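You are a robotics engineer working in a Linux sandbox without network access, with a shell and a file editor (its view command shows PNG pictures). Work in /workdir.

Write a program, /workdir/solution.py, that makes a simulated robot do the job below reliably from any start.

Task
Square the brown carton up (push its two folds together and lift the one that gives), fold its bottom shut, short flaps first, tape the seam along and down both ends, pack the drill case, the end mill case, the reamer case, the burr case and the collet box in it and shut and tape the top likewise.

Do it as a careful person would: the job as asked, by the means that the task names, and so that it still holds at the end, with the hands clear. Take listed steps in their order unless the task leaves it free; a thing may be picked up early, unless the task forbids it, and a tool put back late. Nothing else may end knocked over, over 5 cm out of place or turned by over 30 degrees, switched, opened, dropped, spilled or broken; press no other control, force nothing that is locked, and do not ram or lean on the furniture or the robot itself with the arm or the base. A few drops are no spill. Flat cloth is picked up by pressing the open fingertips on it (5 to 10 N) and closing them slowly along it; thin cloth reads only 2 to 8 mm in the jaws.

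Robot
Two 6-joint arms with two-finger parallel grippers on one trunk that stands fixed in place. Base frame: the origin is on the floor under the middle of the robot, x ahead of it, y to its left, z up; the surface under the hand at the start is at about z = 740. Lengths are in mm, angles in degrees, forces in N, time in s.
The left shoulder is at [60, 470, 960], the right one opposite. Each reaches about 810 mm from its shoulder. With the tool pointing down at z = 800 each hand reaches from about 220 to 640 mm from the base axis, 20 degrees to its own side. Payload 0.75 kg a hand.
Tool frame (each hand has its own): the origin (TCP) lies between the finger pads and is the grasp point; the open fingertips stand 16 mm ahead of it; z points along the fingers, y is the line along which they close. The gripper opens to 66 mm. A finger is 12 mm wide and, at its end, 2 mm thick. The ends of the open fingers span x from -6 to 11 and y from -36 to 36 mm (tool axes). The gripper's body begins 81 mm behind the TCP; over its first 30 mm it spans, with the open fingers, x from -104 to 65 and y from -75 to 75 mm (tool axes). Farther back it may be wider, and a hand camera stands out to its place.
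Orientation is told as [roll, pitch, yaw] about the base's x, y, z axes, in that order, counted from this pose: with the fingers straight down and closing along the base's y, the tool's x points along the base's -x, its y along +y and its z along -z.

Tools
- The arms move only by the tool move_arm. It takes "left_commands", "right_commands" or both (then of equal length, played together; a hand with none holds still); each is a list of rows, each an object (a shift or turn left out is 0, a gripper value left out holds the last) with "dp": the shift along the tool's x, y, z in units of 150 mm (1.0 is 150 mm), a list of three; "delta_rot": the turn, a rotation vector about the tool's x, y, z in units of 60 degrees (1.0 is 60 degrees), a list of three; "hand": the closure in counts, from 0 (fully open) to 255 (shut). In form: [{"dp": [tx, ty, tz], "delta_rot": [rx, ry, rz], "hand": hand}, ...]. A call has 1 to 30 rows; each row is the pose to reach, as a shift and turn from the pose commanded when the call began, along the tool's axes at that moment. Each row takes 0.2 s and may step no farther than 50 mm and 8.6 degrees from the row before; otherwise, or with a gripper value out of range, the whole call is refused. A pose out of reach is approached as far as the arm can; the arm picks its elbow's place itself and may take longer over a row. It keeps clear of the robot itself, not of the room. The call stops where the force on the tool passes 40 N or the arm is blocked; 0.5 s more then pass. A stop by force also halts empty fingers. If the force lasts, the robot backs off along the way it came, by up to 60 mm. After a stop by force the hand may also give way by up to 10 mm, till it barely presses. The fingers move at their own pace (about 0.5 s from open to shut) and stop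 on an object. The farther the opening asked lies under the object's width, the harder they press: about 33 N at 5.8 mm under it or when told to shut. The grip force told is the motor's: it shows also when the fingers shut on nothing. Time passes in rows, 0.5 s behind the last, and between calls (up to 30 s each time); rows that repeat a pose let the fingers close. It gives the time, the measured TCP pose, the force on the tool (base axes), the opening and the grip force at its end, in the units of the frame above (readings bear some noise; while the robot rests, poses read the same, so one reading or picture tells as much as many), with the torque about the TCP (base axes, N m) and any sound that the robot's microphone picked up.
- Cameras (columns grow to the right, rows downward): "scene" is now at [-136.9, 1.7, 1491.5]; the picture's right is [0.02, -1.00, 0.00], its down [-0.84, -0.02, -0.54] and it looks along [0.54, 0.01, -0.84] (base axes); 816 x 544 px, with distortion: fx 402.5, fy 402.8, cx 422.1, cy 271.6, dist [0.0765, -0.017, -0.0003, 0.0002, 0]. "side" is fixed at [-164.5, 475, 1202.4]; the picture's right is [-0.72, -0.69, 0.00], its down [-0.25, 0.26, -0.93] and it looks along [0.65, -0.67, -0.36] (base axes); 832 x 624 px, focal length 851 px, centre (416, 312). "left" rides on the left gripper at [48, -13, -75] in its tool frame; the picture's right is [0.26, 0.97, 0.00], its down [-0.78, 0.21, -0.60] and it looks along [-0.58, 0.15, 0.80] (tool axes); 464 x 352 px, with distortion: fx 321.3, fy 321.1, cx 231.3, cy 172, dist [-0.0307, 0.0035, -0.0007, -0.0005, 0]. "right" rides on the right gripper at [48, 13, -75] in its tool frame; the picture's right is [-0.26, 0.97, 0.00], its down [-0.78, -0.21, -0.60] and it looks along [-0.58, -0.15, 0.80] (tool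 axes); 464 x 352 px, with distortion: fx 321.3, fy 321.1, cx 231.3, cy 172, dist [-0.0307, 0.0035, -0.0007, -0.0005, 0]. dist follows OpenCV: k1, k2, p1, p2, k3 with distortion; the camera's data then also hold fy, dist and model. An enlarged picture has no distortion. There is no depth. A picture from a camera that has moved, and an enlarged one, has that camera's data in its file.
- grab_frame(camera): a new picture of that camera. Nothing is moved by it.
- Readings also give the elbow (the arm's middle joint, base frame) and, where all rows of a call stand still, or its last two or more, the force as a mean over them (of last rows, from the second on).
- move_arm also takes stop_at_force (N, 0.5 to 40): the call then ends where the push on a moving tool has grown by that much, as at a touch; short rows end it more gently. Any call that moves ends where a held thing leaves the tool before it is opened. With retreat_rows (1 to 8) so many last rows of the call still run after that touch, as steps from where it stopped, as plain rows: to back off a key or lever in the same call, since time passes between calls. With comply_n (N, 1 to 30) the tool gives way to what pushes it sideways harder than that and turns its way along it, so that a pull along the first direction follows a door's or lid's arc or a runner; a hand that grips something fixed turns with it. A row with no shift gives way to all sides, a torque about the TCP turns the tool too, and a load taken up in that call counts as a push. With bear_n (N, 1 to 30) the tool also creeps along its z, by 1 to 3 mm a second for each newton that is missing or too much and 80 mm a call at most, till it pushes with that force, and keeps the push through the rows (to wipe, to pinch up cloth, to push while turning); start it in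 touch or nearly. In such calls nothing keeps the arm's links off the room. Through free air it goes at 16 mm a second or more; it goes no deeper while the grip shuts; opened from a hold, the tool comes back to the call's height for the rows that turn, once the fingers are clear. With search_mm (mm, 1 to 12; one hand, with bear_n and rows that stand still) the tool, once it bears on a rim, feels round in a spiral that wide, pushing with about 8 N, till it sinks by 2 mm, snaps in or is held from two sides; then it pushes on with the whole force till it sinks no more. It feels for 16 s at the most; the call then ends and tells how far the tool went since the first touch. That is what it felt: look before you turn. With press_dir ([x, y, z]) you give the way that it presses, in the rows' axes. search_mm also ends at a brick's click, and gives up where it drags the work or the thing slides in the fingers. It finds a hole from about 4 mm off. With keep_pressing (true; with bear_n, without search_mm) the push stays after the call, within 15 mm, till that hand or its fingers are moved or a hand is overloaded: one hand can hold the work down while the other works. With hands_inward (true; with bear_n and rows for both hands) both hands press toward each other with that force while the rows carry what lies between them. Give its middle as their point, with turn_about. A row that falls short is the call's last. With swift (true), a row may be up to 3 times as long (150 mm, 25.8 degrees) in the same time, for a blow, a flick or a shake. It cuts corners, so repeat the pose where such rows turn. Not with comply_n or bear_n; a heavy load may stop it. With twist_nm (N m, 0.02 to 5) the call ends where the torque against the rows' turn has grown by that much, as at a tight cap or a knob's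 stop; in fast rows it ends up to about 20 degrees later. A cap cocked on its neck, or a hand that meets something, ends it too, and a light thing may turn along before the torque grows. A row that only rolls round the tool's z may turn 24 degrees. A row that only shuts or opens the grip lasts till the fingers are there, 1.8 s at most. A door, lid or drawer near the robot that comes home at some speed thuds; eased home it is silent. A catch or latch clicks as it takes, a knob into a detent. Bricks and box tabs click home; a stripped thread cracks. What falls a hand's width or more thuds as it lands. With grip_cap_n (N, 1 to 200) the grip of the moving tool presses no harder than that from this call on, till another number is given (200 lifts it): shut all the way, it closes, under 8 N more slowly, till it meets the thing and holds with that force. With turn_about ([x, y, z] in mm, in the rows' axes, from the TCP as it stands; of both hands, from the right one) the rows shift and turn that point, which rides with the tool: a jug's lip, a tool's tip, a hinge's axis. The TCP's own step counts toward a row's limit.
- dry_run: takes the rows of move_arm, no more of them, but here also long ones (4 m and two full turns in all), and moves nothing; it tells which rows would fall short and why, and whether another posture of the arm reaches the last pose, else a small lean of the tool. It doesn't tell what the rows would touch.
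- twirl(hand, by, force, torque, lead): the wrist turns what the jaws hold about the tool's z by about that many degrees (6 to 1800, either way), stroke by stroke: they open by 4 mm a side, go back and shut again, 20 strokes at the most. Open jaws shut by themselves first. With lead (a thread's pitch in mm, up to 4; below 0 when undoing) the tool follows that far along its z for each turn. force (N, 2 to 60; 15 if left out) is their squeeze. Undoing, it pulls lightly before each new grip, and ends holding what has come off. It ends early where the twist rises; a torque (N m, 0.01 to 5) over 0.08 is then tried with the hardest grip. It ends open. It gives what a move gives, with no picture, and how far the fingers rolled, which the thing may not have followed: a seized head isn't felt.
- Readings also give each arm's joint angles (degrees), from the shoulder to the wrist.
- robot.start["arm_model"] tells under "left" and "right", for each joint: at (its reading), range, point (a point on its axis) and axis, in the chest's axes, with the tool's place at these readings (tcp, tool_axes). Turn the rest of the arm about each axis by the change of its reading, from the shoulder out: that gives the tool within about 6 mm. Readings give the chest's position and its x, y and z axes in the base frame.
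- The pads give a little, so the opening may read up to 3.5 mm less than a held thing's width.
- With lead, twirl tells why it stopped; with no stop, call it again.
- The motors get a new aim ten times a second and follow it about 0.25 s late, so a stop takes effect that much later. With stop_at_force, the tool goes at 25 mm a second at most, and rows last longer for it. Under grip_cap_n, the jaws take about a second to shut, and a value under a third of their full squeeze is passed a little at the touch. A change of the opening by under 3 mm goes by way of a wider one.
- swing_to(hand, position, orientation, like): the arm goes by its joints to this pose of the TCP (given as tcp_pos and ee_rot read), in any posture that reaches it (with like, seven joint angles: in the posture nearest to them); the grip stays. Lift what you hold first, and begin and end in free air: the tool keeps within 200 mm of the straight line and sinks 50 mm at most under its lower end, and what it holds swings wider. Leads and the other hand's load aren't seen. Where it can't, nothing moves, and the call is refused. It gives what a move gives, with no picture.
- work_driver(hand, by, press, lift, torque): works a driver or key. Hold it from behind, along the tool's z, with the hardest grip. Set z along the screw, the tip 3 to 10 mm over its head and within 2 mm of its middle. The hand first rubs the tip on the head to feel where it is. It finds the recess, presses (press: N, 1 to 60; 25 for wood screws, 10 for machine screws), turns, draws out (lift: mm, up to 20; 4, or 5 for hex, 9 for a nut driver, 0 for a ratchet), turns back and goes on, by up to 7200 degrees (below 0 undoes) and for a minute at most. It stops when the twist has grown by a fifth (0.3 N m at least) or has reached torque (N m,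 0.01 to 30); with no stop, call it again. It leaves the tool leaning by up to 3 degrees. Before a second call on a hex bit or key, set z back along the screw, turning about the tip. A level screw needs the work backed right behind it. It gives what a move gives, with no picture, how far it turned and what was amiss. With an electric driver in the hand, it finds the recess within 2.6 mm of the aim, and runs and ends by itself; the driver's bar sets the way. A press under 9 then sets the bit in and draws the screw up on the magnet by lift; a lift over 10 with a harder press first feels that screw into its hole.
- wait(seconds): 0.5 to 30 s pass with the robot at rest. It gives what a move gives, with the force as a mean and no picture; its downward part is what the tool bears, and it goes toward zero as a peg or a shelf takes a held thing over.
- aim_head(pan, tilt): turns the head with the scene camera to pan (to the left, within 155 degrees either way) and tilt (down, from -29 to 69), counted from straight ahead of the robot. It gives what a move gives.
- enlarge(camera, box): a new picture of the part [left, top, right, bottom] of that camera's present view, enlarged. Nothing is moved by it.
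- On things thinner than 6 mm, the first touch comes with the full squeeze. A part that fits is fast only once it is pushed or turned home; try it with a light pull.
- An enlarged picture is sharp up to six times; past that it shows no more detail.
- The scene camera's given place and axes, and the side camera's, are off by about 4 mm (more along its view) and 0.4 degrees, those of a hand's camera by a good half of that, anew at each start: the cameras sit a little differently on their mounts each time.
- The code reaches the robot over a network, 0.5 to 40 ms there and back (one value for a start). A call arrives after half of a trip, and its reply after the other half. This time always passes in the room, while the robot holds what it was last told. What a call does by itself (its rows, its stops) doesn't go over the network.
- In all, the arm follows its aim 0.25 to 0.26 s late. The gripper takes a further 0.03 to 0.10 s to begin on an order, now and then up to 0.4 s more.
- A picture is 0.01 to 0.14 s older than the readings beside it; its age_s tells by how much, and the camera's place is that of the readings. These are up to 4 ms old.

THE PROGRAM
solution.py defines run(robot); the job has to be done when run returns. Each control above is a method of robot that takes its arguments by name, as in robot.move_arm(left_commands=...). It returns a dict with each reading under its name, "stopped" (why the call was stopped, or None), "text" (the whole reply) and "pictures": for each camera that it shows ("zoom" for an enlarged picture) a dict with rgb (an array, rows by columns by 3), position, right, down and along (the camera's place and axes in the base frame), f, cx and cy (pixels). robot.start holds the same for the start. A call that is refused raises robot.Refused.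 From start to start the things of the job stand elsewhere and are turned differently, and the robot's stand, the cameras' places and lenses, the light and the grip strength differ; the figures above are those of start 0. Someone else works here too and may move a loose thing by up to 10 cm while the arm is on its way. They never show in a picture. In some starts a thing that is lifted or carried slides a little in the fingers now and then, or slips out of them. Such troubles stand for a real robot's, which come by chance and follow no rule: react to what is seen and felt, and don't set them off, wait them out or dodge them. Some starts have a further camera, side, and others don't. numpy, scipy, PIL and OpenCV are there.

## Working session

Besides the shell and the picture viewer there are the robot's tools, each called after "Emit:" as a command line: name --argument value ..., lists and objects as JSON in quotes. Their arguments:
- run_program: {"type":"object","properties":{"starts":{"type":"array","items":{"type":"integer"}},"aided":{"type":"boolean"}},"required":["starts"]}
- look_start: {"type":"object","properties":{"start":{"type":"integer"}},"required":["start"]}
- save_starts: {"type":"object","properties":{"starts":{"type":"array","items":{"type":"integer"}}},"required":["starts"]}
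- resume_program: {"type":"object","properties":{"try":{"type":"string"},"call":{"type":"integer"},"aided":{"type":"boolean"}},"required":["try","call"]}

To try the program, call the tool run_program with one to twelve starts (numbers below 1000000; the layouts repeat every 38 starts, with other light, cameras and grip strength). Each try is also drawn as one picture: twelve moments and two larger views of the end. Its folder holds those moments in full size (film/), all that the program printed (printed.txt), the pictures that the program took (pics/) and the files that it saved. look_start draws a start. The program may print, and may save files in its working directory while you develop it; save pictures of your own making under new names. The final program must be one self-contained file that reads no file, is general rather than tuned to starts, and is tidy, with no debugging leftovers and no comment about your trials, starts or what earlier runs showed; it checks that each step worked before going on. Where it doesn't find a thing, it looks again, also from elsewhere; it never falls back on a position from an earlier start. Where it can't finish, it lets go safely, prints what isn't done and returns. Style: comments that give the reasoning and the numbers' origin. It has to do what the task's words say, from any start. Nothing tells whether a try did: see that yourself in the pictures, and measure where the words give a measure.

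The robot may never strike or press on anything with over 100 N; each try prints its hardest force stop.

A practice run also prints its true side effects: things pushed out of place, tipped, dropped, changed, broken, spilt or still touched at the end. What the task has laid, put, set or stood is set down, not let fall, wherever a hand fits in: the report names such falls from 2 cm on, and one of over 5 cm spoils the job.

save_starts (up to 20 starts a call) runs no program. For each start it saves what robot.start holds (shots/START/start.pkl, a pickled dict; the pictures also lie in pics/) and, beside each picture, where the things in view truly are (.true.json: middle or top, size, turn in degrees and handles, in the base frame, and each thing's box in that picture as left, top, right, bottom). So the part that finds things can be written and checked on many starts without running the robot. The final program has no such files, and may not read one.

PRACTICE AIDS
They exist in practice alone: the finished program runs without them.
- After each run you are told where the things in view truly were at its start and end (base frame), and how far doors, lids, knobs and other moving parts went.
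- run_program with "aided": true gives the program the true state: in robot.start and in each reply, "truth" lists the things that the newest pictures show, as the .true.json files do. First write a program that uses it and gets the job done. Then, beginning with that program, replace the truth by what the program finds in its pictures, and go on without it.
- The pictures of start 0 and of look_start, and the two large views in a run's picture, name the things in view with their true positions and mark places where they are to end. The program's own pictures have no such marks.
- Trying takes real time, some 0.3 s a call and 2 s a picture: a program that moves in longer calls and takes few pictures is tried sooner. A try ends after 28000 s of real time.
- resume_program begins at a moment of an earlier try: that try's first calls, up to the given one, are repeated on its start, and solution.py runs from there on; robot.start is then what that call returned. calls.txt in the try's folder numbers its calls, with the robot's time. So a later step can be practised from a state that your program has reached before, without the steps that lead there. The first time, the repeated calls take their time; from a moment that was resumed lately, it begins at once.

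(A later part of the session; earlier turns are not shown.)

View /workdir/view/s.png

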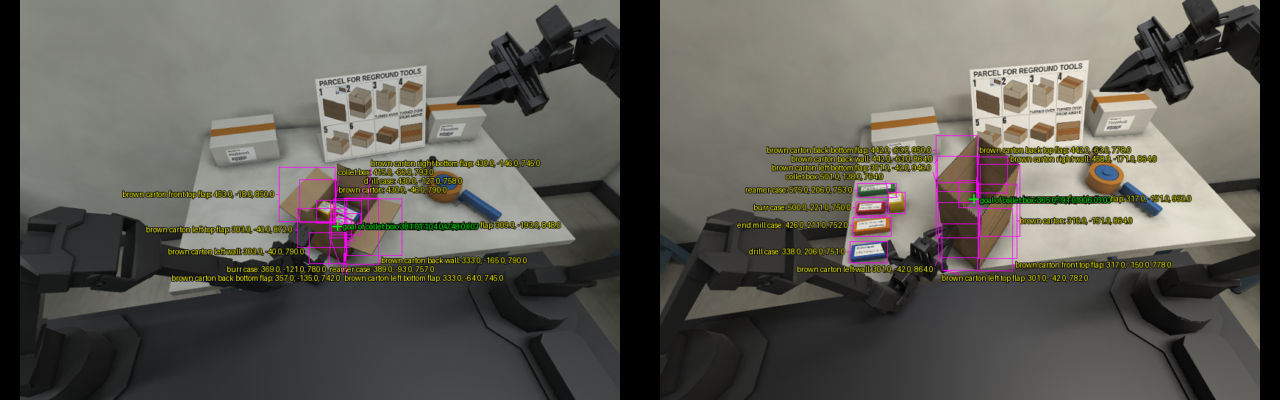

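```bash
cd /workdir; mkdir -p bak/109 && cp src/*.py bak/109/; wc -l src/*.py; cat src/a_model.py
```

```text
   234 src/a_model.py
   278 src/b_arms.py
   560 src/c_vision.py
   113 src/d_eyes.py
   301 src/e_paths.py
   218 src/f_plan.py
   752 src/g_job.py
  2456 total
"""Square, fold, tape, pack and seal the brown carton.

The carton is too light to stay put under one hand, so every fold is made by both hands pushing
against each other. The joints are soft, so each pose carries the push that is expected there, and
the command is set beyond the pose by as much as the joints will give. Things are found by fitting
the outline of a small model to their colour in the picture.

Lengths are in mm, angles in degrees and forces in N, in the base frame unless a comment says
otherwise. On the carton, `along` runs with the seam towards the left hand's end, and `across`
runs at right angles to it towards the long wall that is nearer the robot.
"""
from collections import namedtuple
from copy import copy
from functools import partial

import cv2
import numpy as np
from scipy.optimize import least_squares, minimize
from scipy.spatial.transform import Rotation


class Trouble(Exception):
    """A step did not work; the message tells what was seen or felt."""


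# ---------------------------------------------------------------------------------------------
# Geometry

X, Y, Z = np.eye(3)
NONE = np.zeros(3)
TABLE = 740.0                               # height of the table top
DOWN = np.diag([-1.0, 1.0, -1.0])           # the tool's axes at roll = pitch = yaw = 0

# A tool pose: TCP, axes, and the force (optionally also the torque, N m) that it is to exert.
Pose = namedtuple('Pose', 'p R push', defaults=[NONE])


def vec(*values):
    return np.array(values, float)


def unit(v):
    return v / np.linalg.norm(v)


def sin(degrees):
    return np.sin(np.radians(degrees))


def cos(degrees):
    return np.cos(np.radians(degrees))


def heading(degrees):
    return vec(cos(degrees), sin(degrees), 0)


def azimuth(v):
    return np.degrees(np.arctan2(v[1], v[0]))


def wrap(degrees, period=360):
    return (degrees + period / 2) % period - period / 2


def rot(axis, degrees):
    x, y, z = unit(axis)
    K = np.array([[0, -z, y], [z, 0, -x], [-y, x, 0]])
    return np.eye(3) + sin(degrees) * K + (1 - cos(degrees)) * K @ K


def turn_between(R0, R1):
    """The rotation vector, in degrees about the axes of R0, that leads to R1."""
    return Rotation.from_matrix(R0.T @ R1).as_rotvec(degrees=True)


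def axes(z, y):
    """Tool axes with the fingers along z, closing as nearly along y as they can."""
    z = unit(z)
    x = unit(np.cross(y, z))
    return np.column_stack([x, np.cross(z, x), z])


def leaning(way, lean, roll=0):
    """Fingers that point `lean` from straight down towards `way`. At roll 0 the jaws are level
    and the gripper's bulky side (its -x) is uppermost."""
    return axes(way * sin(lean) - Z * cos(lean), np.cross(Z, way)) @ rot(Z, roll)


TIP = vec(3, 0, 16)                         # the end of the shut fingers, in the tool's axes


def tip_at(point, R, push=NONE, side=0):
    """The pose that puts the fingertips' end at a point; with `side`, the end of the finger that
    stands so far along the tool's y."""
    return Pose(point - R @ (TIP + side * Y), R, push)


def tip_of(pose, side=0):
    return pose.p + pose.R @ (TIP + side * Y)


def carried(points, pose):
    """Points that are given in a pose's axes."""
    return pose.p + points @ pose.R.T


def shifted(pose, by):
    return Pose(pose.p + by, pose.R)


def between(a, b, step, turn):
    """How many rows a straight move takes."""
    return max(1, int(np.ceil(max(np.linalg.norm(b.p - a.p) / step,
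                                  np.linalg.norm(turn_between(a.R, b.R)) / turn) - 1e-6)))


def blend(a, b, rows):
    """The poses of a straight move from a to b, without a itself."""
    turn = turn_between(a.R, b.R)
    first, last = (np.r_[pose.push, NONE][:6] for pose in (a, b))
    return [Pose(a.p + k * (b.p - a.p),
                 a.R @ Rotation.from_rotvec(k * turn, degrees=True).as_matrix(),
                 first + k * (last - first)) for k in np.arange(1, rows + 1) / rows]


# ---------------------------------------------------------------------------------------------
# The arms' model. Lengths and ranges are those of robot.start['arm_model']; the right arm is the
# left one mirrored.

LEFT, RIGHT = HANDS = ('left', 'right')
MIRROR = {LEFT: -1, RIGHT: 1}
SHOULDER = {LEFT: vec(60, 470, 960), RIGHT: vec(60, -470, 960)}
UPPER_ARM, FOREARM, HAND_LENGTH = vec(60, 0, 300), 300.0, 200.0
RANGES = np.array([[-175, 175], [-104, 70], [2, 178], [-175, 175], [-105, 126], [-175, 175]])

# Joint stiffness (N m per radian) and the lag from friction (degrees), fitted to the difference
# between commanded and read joint angles.
STIFFNESS = vec(78, 265, 227, 45, 80, 20)
FRICTION_LAG = vec(0.12, 0.45, 0.38, 0.17, 0.1, 0.1)


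def chain(hand, q):
    """The tool's pose at joint angles q, and the Jacobian (m and radians)."""
    s = MIRROR[hand]
    waist = rot(Z, s * q[0])
    fore = waist @ rot(Y, q[1] + q[2])
    rolled = fore @ rot(Z, s * q[3])
    R = rolled @ rot(Y, q[4]) @ rot(Z, s * q[5])
    elbow = SHOULDER[hand] + waist @ rot(Y, q[1]) @ UPPER_ARM
    wrist = elbow + FOREARM * fore[:, 2]
    p = wrist + HAND_LENGTH * R[:, 2]
    spin = np.array([s * Z, waist[:, 1], waist[:, 1], s * fore[:, 2], rolled[:, 1], s * R[:, 2]])
    lever = (p - np.array([SHOULDER[hand], SHOULDER[hand], elbow, wrist, wrist, wrist])) / 1000
    return Pose(p, R), np.hstack([np.cross(spin, lever), spin]).T


def postures(hand, pose):
    """Joint angles for a pose with the wrist bent down and with it bent up, and the reach that
    is left over (mm)."""
    s = MIRROR[hand]
    wrist = pose.p - HAND_LENGTH * pose.R[:, 2] - SHOULDER[hand]
    upper, distance = np.linalg.norm(UPPER_ARM), np.linalg.norm(wrist)
    crook = np.degrees(np.arctan2(UPPER_ARM[0], UPPER_ARM[2]))
    bend = np.arccos(np.clip((distance ** 2 - upper ** 2 - FOREARM ** 2) / (2 * upper * FOREARM),
                             -1, 1))
    lift = (np.arctan2(np.hypot(*wrist[:2]), wrist[2])
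            - np.arctan2(FOREARM * np.sin(bend), upper + FOREARM * np.cos(bend)))
    arm = [s * azimuth(wrist), np.degrees(lift) - crook, np.degrees(bend) + crook]
    M = (rot(Z, s * arm[0]) @ rot(Y, arm[1] + arm[2])).T @ pose.R
    pitch = np.degrees(np.arccos(np.clip(M[2, 2], -1, 1)))
    first, last = s * azimuth(M[:, 2]), s * azimuth([-M[2, 0], M[2, 1]])
    return ([vec(*arm, first, pitch, last), vec(*arm, wrap(first + 180), -pitch, wrap(last + 180))],
            upper + FOREARM - distance)


def nearest_posture(hand, pose, q):
    """The joint angles for a pose that lie nearest q, and their margin to the arm's limits."""
    both, spare = postures(hand, pose)
    best = min(both, key=lambda option: np.abs(option - q).sum())
    return best, min(spare, (best - RANGES[:, 0]).min(), (RANGES[:, 1] - best).min())


def margin(hand, poses, q):
    """The least margin (mm or degrees) along straight moves through poses, beginning at q. A
    joint that would have to jump, as near the wrist's singularity, counts against it."""
    least = nearest_posture(hand, poses[0], q)[1]
    for a, b in zip(poses, poses[1:]):
        for pose in blend(a, b, between(a, b, 25, 5)):
            following, spare = nearest_posture(hand, pose, q)
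            least, q = min(least, spare, 30 - np.abs(following - q).max()), following
    return least


def droop(q, J):
    """How far the joints sink under the arm's own weight (degrees), fitted like STIFFNESS."""
    fore = sin(q[1] + q[2])
    return vec(0, 0.15 + 1.05 * sin(q[1] + 11.3) + 0.45 * fore - J[2, 4], 0.8 * fore - 0.35,
               -3.5 * J[2, 3], -J[2, 4], 0)


def lattice(xs, ys, zs, pitch=14):
    sides = [np.linspace(a, b, int(abs(b - a) / pitch) + 2) for a, b in (xs, ys, zs)]
    return np.stack(np.meshgrid(*sides), -1).reshape(-1, 3)


def finger_points(opening, length=70):
    """Corners of the fingers' cross-sections in the tool's axes: 10 mm by 2 mm at the end, and
    growing at 18 degrees on the edges and 21 degrees on the backs."""
    return np.array([TIP + (i * (5 + 0.32 * back), j * (opening / 2 + 2 + 0.38 * back), -back)
                     for back in range(0, length + 1, 10) for i in (-1, 0, 1) for j in (-1, 1)])


# The rest of the gripper in the tool's axes: finger rail, camera, mount and wrist.
BODY = np.vstack([lattice((-30, 30), (-75, 75), (-75, -100)),
                  lattice((40, 65), (-26, 26), (-70, -90)),
                  lattice((-40, -110), (-22, 22), (-100, -150)),
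                  lattice((-28, 28), (-28, 28), (-100, -225), 30)])

# An obstacle: middle, axes and half sizes.
Box = namedtuple('Box', 'middle axes half')
PLATE = Box(vec(-20, 0, 783), np.eye(3), vec(200, 700, 50))     # the deck that bears the arms


def clearance(points, boxes):
    """The least distance from points to boxes, up to 60 mm; below 0 inside one."""
    least, middle = 60.0, points.mean(0)
    radius = np.linalg.norm(points - middle, axis=1).max()
    for box in boxes:
        if np.max(np.abs((middle - box.middle) @ box.axes) - box.half) - radius < least:
            out = np.abs((points - box.middle) @ box.axes) - box.half
            least = min(least, (np.linalg.norm(np.maximum(out, 0), axis=1)
                                + np.minimum(out.max(1), 0)).min())
    return least
```

```bash
cd /workdir; cat src/b_arms.py
```

```text
# ---------------------------------------------------------------------------------------------
# Moving

# Waist, shoulder and elbow at rest: the wrist is 500 mm over the table and out at the side, so
# the hand may turn any way there, and it hides none of the work from the head's camera.
REST = {LEFT: vec(18, -15, 100, 0, 85, 0), RIGHT: vec(-10, -15, 100, 0, 85, 0)}


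def by_hand(pairs):
    """Pairs of (left pose, right pose) as each hand's path."""
    return dict(zip(HANDS, zip(*pairs)))


class Arm:
    """What has been asked of one arm, and how to ask so that it gets there."""

    def __init__(self, hand):
        self.hand = hand
        self.zero = np.zeros(6)             # true joint angles less the read ones
        self.load = (0.0, NONE)             # weight in the hand, and its middle in the tool's axes

    def restart(self, q):
        """Take the place where the arm is as its goal: at the beginning, and after a stop."""
        self.goal, self.q = chain(self.hand, q)[0], q
        self.bias, self.drag = np.zeros(6), np.zeros(6)
        self.sent, self.guessed = self.command(self.q, NONE), True

    def command(self, q, push):
        """The pose to command so that the soft joints come to rest at q, exerting `push`."""
        self.drag = np.clip(self.drag + (q - self.q) / 0.15, -1, 1)
        self.q = q
        pose, J = chain(self.hand, q)
        weight, middle = self.load
        wrench = np.r_[push, NONE][:6] + np.r_[weight * Z, np.cross(pose.R @ middle / 1000, weight * Z)]
        give = np.degrees(J.T @ wrench / STIFFNESS)
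        aim = q - self.zero - droop(q, J) + FRICTION_LAG * self.drag + self.bias + give
        return chain(self.hand, aim)[0]


class Motion:
    """Moves of one or both hands. Arguments named `paths`, `poses` or `jaws` map hands to theirs."""

    def __init__(self, robot):
        self.robot, self.reading, self.heard = robot, robot.start, ''
        self.arms = {hand: Arm(hand) for hand in HANDS}
        self.restart()

    def call(self, name, **arguments):
        try:
            reply = getattr(self.robot, name)(**arguments)
        except self.robot.Refused as refusal:
            raise Trouble(f'{name} was refused: {refusal}') from None
        if 'left_tcp_pos' in reply:
            self.reading = reply
        self.heard += ''.join(line for line in reply['text'].splitlines() if 'heard' in line)
        return reply

    def act(self, name, **arguments):
        """A call that moves."""
        try:
            reply = self.call(name, **arguments)
            if reply['stopped'] or 'out of reach' in reply['text']:
                raise Trouble(reply['stopped'] or 'a pose was out of reach')
        except Trouble:
            self.restart()
            raise

    def restart(self):
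        for hand, arm in self.arms.items():
            arm.restart(self.joints(hand))

    def joints(self, hand):
        """The true joint angles. The third of the seven readings is a dummy."""
        return np.delete(self.reading[hand + '_joint angles'], 2) + self.arms[hand].zero

    def pose(self, hand):
        return chain(hand, self.joints(hand))[0]

    def set_zero(self, hand, zero):
        arm = self.arms[hand]
        arm.q, arm.zero = arm.q + zero - arm.zero, zero
        arm.goal = chain(hand, arm.q)[0]

    def opening(self, hand):
        return self.reading[hand + '_gripper_width']

    def goal(self, hand):
        return self.arms[hand].goal

    def lag(self, hand):
        return self.goal(hand).p - self.pose(hand).p

    def send(self, rows, jaws=None, **options):
        """Play rows of (joint angles, push), at most 30 a call and less than half a turn."""
        commands = {hand: [] for hand in rows}
        last = [self.arms[hand].sent for hand in rows]
        for row in zip(*rows.values()):
            poses = [self.arms[hand].command(*wish) for hand, wish in zip(rows, row)]
            count = max(between(a, b, 49, 8.5) for a, b in zip(last, poses))    # a row's limits
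            for hand, a, b in zip(rows, last, poses):
                commands[hand] += blend(a, b, count)
            last = poses
        while any(commands.values()):
            count = 0
            for row in zip(*(commands[hand][:30] for hand in rows)):
                if count and any(np.linalg.norm(turn_between(self.arms[hand].sent.R, pose.R)) > 160
                                 for hand, pose in zip(rows, row)):
                    break
                count += 1
            arguments = {}
            for hand in rows:
                origin = self.arms[hand].sent
                grip = {'hand': round(255 * (1 - min(jaws[hand], 66) / 66))} if hand in (jaws or ()) else {}
                arguments[hand + '_commands'] = [
                    {'dp': (origin.R.T @ (pose.p - origin.p) / 150).tolist(),
                     'delta_rot': (turn_between(origin.R, pose.R) / 60).tolist(), **grip}
                    for pose in commands[hand][:count]]
            self.act('move_arm', **arguments, **options)
            for hand in rows:
                self.arms[hand].sent, commands[hand] = commands[hand][count - 1], commands[hand][count:]

    def follow(self, paths, step=30, turn=6, jaws=None, **options):
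        """Move in straight lines through lists of poses, at `step` mm and `turn` degrees a row.
        A push changes by 1.5 N a row at most, since it stands for a shift of some millimetres."""
        rows = {hand: [] for hand in paths}
        last = {hand: self.goal(hand) for hand in paths}
        q = {hand: self.arms[hand].q for hand in paths}
        for poses in zip(*paths.values()):
            count = max(max(between(last[hand], pose, step, turn),
                            int(np.linalg.norm(pose.push[:3] - last[hand].push[:3]) / 1.5) + 1)
                        for hand, pose in zip(paths, poses))
            for hand, pose in zip(paths, poses):
                for row in blend(last[hand], pose, count):
                    following, spare = nearest_posture(hand, row, q[hand])
                    if spare < 0 or np.abs(following - q[hand]).max() > 40:
                        raise Trouble(f'the {hand} hand cannot reach {np.round(row.p)}')
                    q[hand] = following
                    rows[hand].append((following, row.push))
                last[hand] = pose
        for hand in paths:
            self.arms[hand].goal = last[hand]
        self.send(rows, jaws, **options)

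    def move(self, hand, *poses, jaw=None, **options):
        self.follow({hand: poses}, jaws=None if jaw is None else {hand: jaw}, **options)

    def both(self, *pairs, **options):
        self.follow(by_hand(pairs), **options)

    def grip(self, jaws, **options):
        self.follow({hand: [self.goal(hand)] * 2 for hand in jaws}, jaws=jaws, **options)

    def pinch(self, jaws, force):
        """Set the jaws on card, which springs in them; the robot may take that for a loss and stop."""
        for _ in range(3):
            try:
                return self.grip(jaws, grip_cap_n=force)
            except Trouble as trouble:
                if 'left the tool' not in str(trouble):
                    raise

    def bend(self, poses, angles, pushes):
        """Take both hands through the pairs poses(angle, pushes) against a resistance that is not
        known. A hand that trails lacks as much push as its joints have given, and gets most of it."""
        for angle in angles:
            for _ in range(3):
                pair = poses(angle, pushes)
                self.both(pair, step=8)
                trails, gives = [], []
                for hand, pose in zip(HANDS, pair):
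                    lever = unit(pose.push) @ chain(hand, self.arms[hand].q)[1][:3]
                    trails.append(self.lag(hand) @ unit(pose.push))
                    gives.append(1000 * np.sum(lever ** 2 / STIFFNESS))
                pushes = np.clip(pushes + 0.7 * np.divide(trails, np.maximum(gives, 1.5)), 1, 18)
                if max(trails) < 6:
                    break
        return pushes

    def trim(self, *hands):
        """In free air: take what the joints now miss their goal by into all later commands."""
        for hand in hands:
            arm = self.arms[hand]
            arm.bias = arm.bias + arm.q - self.joints(hand)

    def glide(self, routes, jaws=None):
        """Move by the joints through lists of joint angles; the hand that is done first waits."""
        rows = {}
        for hand, route in routes.items():
            q, rows[hand] = self.arms[hand].q, []
            for target in route:
                poses = [chain(hand, q + k * (target - q))[0] for k in np.linspace(0, 1, 9)]
                count = max(int(np.abs(target - q).max() / 8) + 1,
                            *(between(a, b, 40 / 8, 7.5 / 8) for a, b in zip(poses, poses[1:])))
                rows[hand] += [(angles, NONE) for angles in np.linspace(q, target, count + 1)[1:]]
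                q = target
        count = max(map(len, rows.values()))
        for hand, row in rows.items():
            row += row[-1:] * (count - len(row))
            self.arms[hand].goal = chain(hand, row[-1][0])[0]
        self.send(rows, jaws)
        for hand in routes:
            if np.abs(self.joints(hand) - self.arms[hand].q).max() > 25:
                self.restart()
                raise Trouble(f'the {hand} arm took another posture than the one asked for')

    def folded(self, hand):
        """The arm drawn back and up in its own plane."""
        q = self.arms[hand].q
        return np.r_[q[0], REST[hand][1:3], q[3:]]

    def rest(self, *hands, jaws=None):
        """Draw the arms back to their rest, leaving the wrists as they are."""
        self.glide({hand: [self.folded(hand), np.r_[REST[hand][:3], self.arms[hand].q[3:]]]
                    for hand in hands}, jaws)

    def swing(self, hand, q):
        """swing_to takes the wrist through its singularity. It also names a pose outright, whereas
        rows count from the last command, which after a stop is only guessed."""
        arm = self.arms[hand]
        arm.bias, arm.guessed = np.zeros(6), False
        arm.goal, arm.sent = chain(hand, q)[0], arm.command(q, NONE)
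        turn = Rotation.from_matrix(arm.sent.R @ DOWN.T).as_euler('xyz', degrees=True)
        self.act('swing_to', hand=hand, position=arm.sent.p.tolist(), orientation=turn.tolist(),
                 like=np.insert(q, 2, 0).tolist())

    def travel(self, targets, jaws=None):
        """Go to joint angles by way of the rest, where the wrist has room to turn."""
        def resting(hand, bend):
            q = self.arms[hand].q
            return np.r_[REST[hand][:3], q[3], bend, q[5]]

        bends = {hand: self.arms[hand].q[4] for hand in targets}
        routes = {hand: [self.folded(hand), resting(hand, np.copysign(max(abs(bend), 30), bend))]
                  for hand, bend in bends.items()}
        swings = [hand for hand in targets if bends[hand] * targets[hand][4] < 0 or self.arms[hand].guessed]
        if swings:
            self.glide({hand: [route[0], resting(hand, np.copysign(30, bends[hand]))]
                        for hand, route in routes.items()}, jaws)
            for hand in swings:
                self.swing(hand, resting(hand, np.copysign(30, targets[hand][4])))
            routes = {hand: [] for hand in targets}
        for hand, target in targets.items():
            arm = REST[hand][:3]
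            routes[hand] += [np.r_[arm, target[3:]], np.r_[target[0], arm[1:], target[3:]], target]
        self.glide(routes, jaws)

    def begin(self, paths, jaws=None):
        """Travel to the first poses of paths, in the postures that can follow them best."""
        targets = {}
        for hand, poses in paths.items():
            options = [(margin(hand, poses, q), q) for q in postures(hand, poses[0])[0]]
            spare, targets[hand] = max(options, key=lambda option: min(option[0], 12) + (option[1][4] > 0))
            if spare < 0:
                raise Trouble(f'the {hand} hand cannot work at {np.round(poses[-1].p)}')
        self.travel(targets, jaws)
        self.trim(*paths)

    def settle(self, *hands):
        """In free air: take up what the joints miss their goal by."""
        self.trim(*hands)
        self.follow({hand: [self.goal(hand)] for hand in hands})

    def lift(self, hand, by, **options):
        self.move(hand, shifted(self.goal(hand), by), **options)

    def back_out(self, hand):
        """From wherever a hand is: back along its fingers and up, as far as it reaches."""
        pose = self.goal(hand)
        back = shifted(pose, -20 * pose.R[:, 2])
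        rise = max(0, TABLE + 210 - tip_of(back)[2])
        for share in (1, 0.6, 0.3):
            path = [Pose(pose.p, pose.R), *lifting(hand, back, max(45, share * rise))]
            if margin(hand, path, self.arms[hand].q) > 0 and postures(hand, path[-1])[1] > 25:
                self.move(hand, *path, step=15)
                break
        self.rest(hand)
```

```bash
cd /workdir; cat src/e_paths.py
```

```text
# ---------------------------------------------------------------------------------------------
# Where the hands go on the carton

# The rim's height when the carton stands on its bottom, and when it stands on its open flaps.
UPRIGHT, ON_FLAPS = TABLE + 98, TABLE + 172

# The carton is folded and taped where both hands reach over it, and turned so that the right
# wrist can take the gun round both ends. Its long flaps' folding turns it some degrees to the left
# while it is empty, but not once it is full. It is packed where both hands reach its floor.
FOLDING = Carton(382, -105, 138, 0, ON_FLAPS, (0, 0, 0, 0))
CLOSING = Carton(382, -105, 141, 0, UPRIGHT, (0, 0, -70, -70))
PACKING = Carton(352, 0, 92, 0, UPRIGHT, (0, 0, -70, -70))

FLAT = lattice((-175, 175), (-123, 123), (0, 10), 35)       # points of the flat carton


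def pressing_flat(place, height=0, push=0):
    """The open jaws on the middle of the flat carton, which is 12 mm thick there."""
    return tip_at(vec(*place[:2], TABLE + 12 + height), rot(Z, place[2] + 90) @ DOWN, -push * Z)


SLIDE = 13                                  # room for a fingertip beside each fold


def squaring(place, angle, push=0, inward=0):
    """The left hand against the flat carton's left fold and the right hand on its right one,
    which has risen on an arc by `angle` (2 when flat). They push together along the diagonal,
    and the right one also `inward` along its wall. The carton has first been slid against the
    left. At a lean of 24 a finger's edge is nearly upright, and bears on the crease itself."""
    way, middle = heading(place[2]), vec(*place[:2], TABLE)
    fold = middle - ((LONG + SHORT) / 2 + SLIDE) * way
    wall = way * cos(angle) + Z * sin(angle)
    corner = fold + LONG * way + 3.5 * Z + SHORT * wall
    diagonal = unit(corner - fold)
    left = leaning(way, np.interp(angle, [10, 40, 90], [25, 40, 46]), -90)
    right = leaning(-way, np.interp(angle, [10, 35, 90, 135], [24, 36, 42, 28]), 90)
    return (tip_at(fold + Z, left, 0.9 * push * (diagonal @ way) * way - 3 * Z),
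            tip_at(corner, right, -push * diagonal - inward * wall))


def beside_folds(place, height, push=0):
    """Both hands' fingertips `height` over the table, clear of the flat carton's folds."""
    left, right = (pose._replace(p=pose.p + (TABLE + 2 + height - tip_of(pose)[2]) * Z, push=-push * Z)
                   for pose in squaring(place, 0))
    return left, right._replace(p=right.p + 2 * SLIDE * heading(place[2]))


def holding(middle, yaw, roll, pitch, push=0, gap=0):
    """Both hands pressing on the middles of the short walls. The right fingertips are a pivot;
    the open left jaws, which lie across at `roll` 0, turn the carton about its length. The left
    fingers point `pitch` away from the side that is uppermost at roll 0."""
    along = heading(yaw)
    jaws = rot(along, roll) @ heading(yaw - 90)
    fingers = -along * cos(pitch) - np.cross(jaws, along) * sin(pitch)
    reach = (LONG / 2 + 3 + gap) * along
    return (tip_at(middle + reach, axes(fingers, jaws), -push * along),
            tip_at(middle - reach, leaning(heading(90 + 0.45 * (yaw - 90)), 68), push * along))


def standing_up(middle, yaw, roll, push=0, gap=0):
    """A quarter turn takes the top, which lies away from the robot, down."""
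    return holding(middle, yaw, roll, 22 * cos(roll), push, gap)


def turning_over(middle, yaw, roll, push=0, gap=0):
    """A half turn from roll 180 to 0. The pitch keeps the left wrist over the table and within
    its range."""
    return holding(middle, yaw, roll, np.interp(cos(roll), [-1, 1], [-42, 35]), push, gap)


def short_flap(carton, hand, inward, height, push=(0, 0)):
    """A hand, open by 56 mm, with its inner finger at a place measured from its short flap's
    crease, pushing inward and down. The other finger stays outside the wall."""
    hinge, _, way = carton.sides[HANDS.index(hand)]
    R = leaning(way, 12, 90) @ rot(Y, -4)
    return tip_at(hinge + inward * way + (height - 3) * Z, R, push[0] * way - push[1] * Z,
                  side=np.sign(R[:, 1] @ way) * 28)


def short_flaps(carton):
    """Pairs of poses that fold the right hand's short flap and then the left one's, with the 4 N
    that a crease takes. Pushed at once, only the weaker would give, and the carton would slide.
    So the other hand backs the wall meanwhile: the left from outside with its inner finger, and
    the right, whose flap is down by then, with its outer one."""
    left, right = (partial(short_flap, carton, hand) for hand in HANDS)
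    arc = [(50 * sin(angle) - 4 * cos(angle), 50 * cos(angle), (4 * cos(angle), 4 * sin(angle)))
           for angle in range(0, 106, 15)]
    pairs = [(left(-35, 85), right(-35, 85)), (left(-24, -8), right(-22, 50)), (left(-6, -8), right(-4, 50))]
    pairs += [(left(-6, -8, (max(how[2][0], 0), 0)), right(*how)) for how in arc]
    pairs += [(left(*how), right(52, -15, (0, 3))) for how in ((-20, -5), (-22, 50), (-4, 50))]
    pairs += [(left(*how), right(52, -15, (max(how[2][0], 0), 3))) for how in arc]
    return pairs + [(left(*how), right(*how)) for how in ((46, -20, (0, 2)), (36, -36))]


def on_flap(carton, side, angle, radius, gap=0):
    """The point `gap` off the outer face of a flap at an angle, and that face's normal."""
    hinge, _, inward = carton.sides[side]
    normal = Z * sin(angle) - inward * cos(angle)
    return hinge + inward + radius * (Z * cos(angle) + inward * sin(angle)) + (2 + gap) * normal, normal


NEAR, FAR = 2, 3


def long_flaps(carton, angle, pushes=(0, 0), gap=0, beyond=0, roll=None):
    """The right fingertips on the near long flap and one open left finger on the far one. Once
    these are flat, the left hand rolls to 0, which puts a finger on each. Under flaps that are
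    spread the hands come in flatter and more from the side."""
    spread = [-70, 0]
    (far, out_far), (near, out_near) = (
        on_flap(carton, side, angle, np.interp(angle, [30, 90], [58, radius]) + beyond, gap)
        for side, radius in ((FAR, 46), (NEAR, 50)))
    way = -heading(carton.yaw - np.interp(angle, spread, [60, 25]))
    left = leaning(way, 43, np.interp(angle, [0, 90], [-100, -60]) if roll is None else roll)
    right = leaning(heading(carton.yaw - np.interp(angle, spread, [52, 65])), np.interp(angle, spread, [54, 37]), 85)
    # The fingertips pass each other by 30 to 40 mm, which keeps the hands 25 mm apart. They push
    # along their line, lest the carton turn.
    passing = np.interp(angle, [30, 90], [30, 40])
    slant = passing * cos(angle) / ((near - far) @ carton.across) * carton.along
    return (tip_at(far + 25 * carton.along, left, -pushes[0] * (out_far + slant), side=31),
            tip_at(near + (25 - passing) * carton.along, right, -pushes[1] * (out_near - slant)))


def spreading(carton, angle, pushes=(0, 0), gap=0, beyond=0):
    """The shut left fingers inside the far long flap and the open right ones inside the near
    one, which they bend outward by `angle`. Their taper keeps them off a flap that is upright."""
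    poses = []
    for side, push, taper in zip((FAR, NEAR), pushes, (13, 22)):
        inside = 2 + gap + np.interp(angle, [0, 30, 90], [taper, 9, 2])
        point, normal = on_flap(carton, side, -angle, 57 + beyond, -inside)
        if side == FAR:
            R = leaning(-carton.along, 25, -90)
        else:
            R, point = leaning(-carton.across, np.interp(angle, [0, 60], [24, 5]), 180), point + 5 * carton.along
        poses.append(tip_at(point, R, push * normal))
    return poses


# In the gun's frame: the axle of the roller, and the tool on the handle. The fingers lean
# towards the roller, so that they are near the gun's middle and clear of its roll.
ROLLER, GUN_WEIGHT = vec(141.5, -50.5, 0), 5.4
GUN_SHAPE = [((-91, -17.5, 0), (122, 20, 34)), ((69, 0, -2), (168, 125, 54))]
GUN_POINTS = np.vstack([lattice(*block(*part)[[0, -1]].T) for part in GUN_SHAPE])


def gun_grip(lean):
    return Pose(vec(-50, -17.5, -1), axes(vec(sin(lean), 0, -cos(lean)), -Y))


def on_gun(place):
    """The tool on the gun that lies at a place. A gun in line with the arm would take the wrist to
    its stop, so then the jaws turn it a little as they shut."""
    def room(pose):
        top = shifted(pose, 110 * Z)
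        return min(5, margin(RIGHT, [top, pose], postures(RIGHT, top)[0][0]))

    grip = gun_grip(46)                     # once lifted, it sags till its handle meets the rail
    return max((Pose(placed(grip.p, place, GUN_HEIGHT), rot(Z, place[2] + turn) @ grip.R)
                for turn in (0, 4, -4, 8, -8, 12, -12)), key=room)


def by_handle_end(place, lean, turn):
    """The tool across the end of the handle, with either side of the gun up. Held there, the gun
    swings through between the fingers and hangs 270 mm under them."""
    frame = gun_frame(place)
    R = axes(frame.R[:, 0] * sin(lean) - Z * cos(lean), -frame.R[:, 1])
    return Pose(vec(*carried(vec(-115, -17.5, 0), frame)[:2], TABLE + 27), rot(Z, turn) @ R)


def laying_gun(place):
    """The hanging gun is lowered on its far end and drawn back, so that it lies down on its plate.
    The pads' friction holds it up to 22 degrees off plumb, so a swing of twice that starts it the
    right way."""
    def path(turn, last):
        way = ((60, 310, -18), (190, 300, 30), (190, 245, 30), (90, 215, 20 + last / 3), (20, 165, last),
               (0, 100, last), (0, 30, last), (0, 0, last))
        return [shifted(by_handle_end(place, lean, turn), ahead * heading(place[2] + turn) + up * Z)
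                for ahead, up, lean in way]

    return max((path(turn, last) for turn in (0, 12, -12) for last in (0, -15, -30)),
               key=lambda poses: min(15, *(ease(RIGHT, pose, 50, [PLATE]) for pose in poses)))


BEFORE_END = -160, 15, 282                  # where a strip is begun, for `gunning`


def gunning(carton, grip, along, height, tilt, push=(0, 0)):
    """The tool when the gun's roller is `along` the seam and `height` over the rim, and pushes
    along and up. The handle points at the roller in the direction `tilt`: 270 is straight down."""
    frame = np.column_stack([carton.along * cos(angle) + Z * sin(angle) for angle in (tilt, tilt - 90)]
                            + [carton.across])
    lever, force = frame @ (ROLLER - grip.p), push[0] * carton.along + push[1] * Z
    return Pose(carton.rim + along * carton.along + height * Z - lever, frame @ grip.R,
                np.r_[force, np.cross(lever / 1000, force)])


def taping_margin(carton):
    """The right arm's margin on a strip. It is nearly stretched at the left end, where each degree
    that the carton is turned to the right costs it 5 mm."""
    way = [BEFORE_END, (-100, -58, 282), (-100, 14, 282), (65, 14, 208), (125, 14, 208), (125, -25, 208)]
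    poses = [gunning(carton, gun_grip(54), *how) for how in way]
    return margin(RIGHT, poses, postures(RIGHT, poses[0])[0][0])


# ---------------------------------------------------------------------------------------------
# Where the hands go with the cases

# Each case lies across the carton. Its place along and across, and the height of what it rests
# on: only flat cases lie at the ends, where the short flaps have to be bent down to stay shut.
# Then its tilt while it is put in, and the fingers' lean and place ahead of its middle: with
# these the gripper's rail, camera and mount pass the walls and flaps by 13 mm or more. The collet
# box is aimed 2.5 mm past the middle, by which the arm that brings it falls short.
Slot = namedtuple('Slot', 'along across rest tilt lean ahead')
SLOTS = {'drill case': Slot(-56, -8, 0, 26, 18, 26), 'end mill case': Slot(56, -8, 0, -26, 18, 26),
         'reamer case': Slot(0, -5, 0, 0, 12, 24), 'burr case': Slot(0, 22, 26, 0, 6, 22),
         'collet box': Slot(-2.5, -46, 26, 0, 18, 0)}

# A way to hold a case: the turn from the case's length to the way in which the fingers lean,
# that lean and one to the side, and how far they are ahead of its middle.
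Grasp = namedtuple('Grasp', 'turn lean sideways ahead')


def grasps(name, packing):
    """When a case is only moved on the table, the fingers may lean until the camera nears it,
    and sideways until one is 3 mm over the table and the other 6 mm under the lid."""
    size, slot = CASES[name][1], SLOTS[name]
    turns = range(0, 360, 90 if size[0] == size[1] else 180)
    if packing:
        return [Grasp(turn, slot.lean, 0, slot.ahead) for turn in turns]
    most = min(24, np.degrees((size[2] - 9) / (size[1] + 16)))
    return [Grasp(turn, lean, k * most, ahead) for k in (0, -0.5, 0.5, -1, 1)
            for ahead in {0, -slot.ahead, slot.ahead} for lean in range(-20, 51, 10) for turn in turns]


def in_hand(name, grasp):
    """The tool in the axes of a case whose x is the way of the lean, from its underside's middle."""
    size = CASES[name][1]
    height = max(8, size[2] - 30, 3 + (size[1] / 2 + 8) * abs(sin(grasp.sideways)))
    return tip_at(vec(grasp.ahead, 0, height), rot(X, grasp.sideways) @ leaning(X, grasp.lean))


def on_table(name, grasp, place):
    tool, turn = in_hand(name, grasp), rot(Z, place[2] + grasp.turn)
    return Pose(vec(*place[:2], TABLE) + turn @ tool.p, turn @ tool.R)


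def in_carton(name, grasp, carton, height=0, share=1):
    """The tool with a case `height` over its slot; with `share` 0, level over the middle."""
    along, across, rest, tilt = SLOTS[name][:4]
    up = Z * cos(share * tilt) + carton.along * sin(share * tilt)
    frame = np.column_stack([-carton.across, np.cross(carton.across, up), up])
    height += rest - (DEPTH - 4) + CASES[name][1][1] / 2 * abs(sin(share * tilt))
    middle = carton.rim + share * along * carton.along + across * carton.across + height * Z
    tool = in_hand(name, grasp)
    return Pose(middle + frame @ tool.p, frame @ tool.R)


def drawing(hand, point, way, lean, roll):
    """The shut fingertips come down on a point and draw it along `way`, pressing with 6 N. They
    lean away from the shoulder, which lengthens the arm's reach, and follow the forearm as it
    steepens, which keeps the wrist off its singularity."""
    out = unit((point - SHOULDER[hand]) * (1, 1, 0))
    first, last = (leaning(out, angle, roll) for angle in (lean, lean + 0.2 * way @ out))
    return [tip_at(point + 70 * Z - 15 * out, first), tip_at(point + 15 * Z, first), tip_at(point, first, -6 * Z),
            tip_at(point + way, last, -6 * Z), tip_at(point + way + 15 * Z, last), tip_at(point + way + 70 * Z, last)]


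def case_box(name, place, beside=0):
    size = CASES[name][1]
    return Box(vec(*place[:2], TABLE + size[2] / 2), rot(Z, place[2]), size / 2 + beside * Y)


def footprint(name, place, beside=0):
    half = CASES[name][1] * (0.5, 0.5, 0) + beside * Y
    return placed(half * [(x, y, 0) for x in (-1, -0.66, -0.33, 0, 0.33, 0.66, 1) for y in (-1, 0, 1)], place)


def carton_boxes(carton):
    return [Box(corner + (a + b) / 2, axes(b, a), vec(4, np.linalg.norm(a), np.linalg.norm(b)) / 2)
            for corner, a, b in carton.panels()]


def hand_points(pose, opening):
    return pose.p + np.vstack([BODY, finger_points(opening)]) @ pose.R.T


def ease(hand, pose, opening, obstacles):
    """The room (mm or degrees) that a hand has at a pose with its wrist bent down: to its arm's
    limits, to the wrist's singularity and to the obstacles. Within 15 mm of full stretch the force
    reading runs wild and stops the arm."""
    (q, _), reach = postures(hand, pose)
    spare = min(nearest_posture(hand, pose, q)[1], q[4] - 10, reach / 3 - 1)
    return spare - 100 if spare < 4 else min(2 * spare, clearance(hand_points(pose, opening), obstacles))


def lifting(hand, pose, height):
    """From a grasp straight up, and on up towards the shoulder, where the arm reaches higher."""
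    inward = unit((SHOULDER[hand] - pose.p) * (1, 1, 0))
    return [pose, shifted(pose, 45 * Z), shifted(pose, height * (Z + 0.2 * inward))]
```

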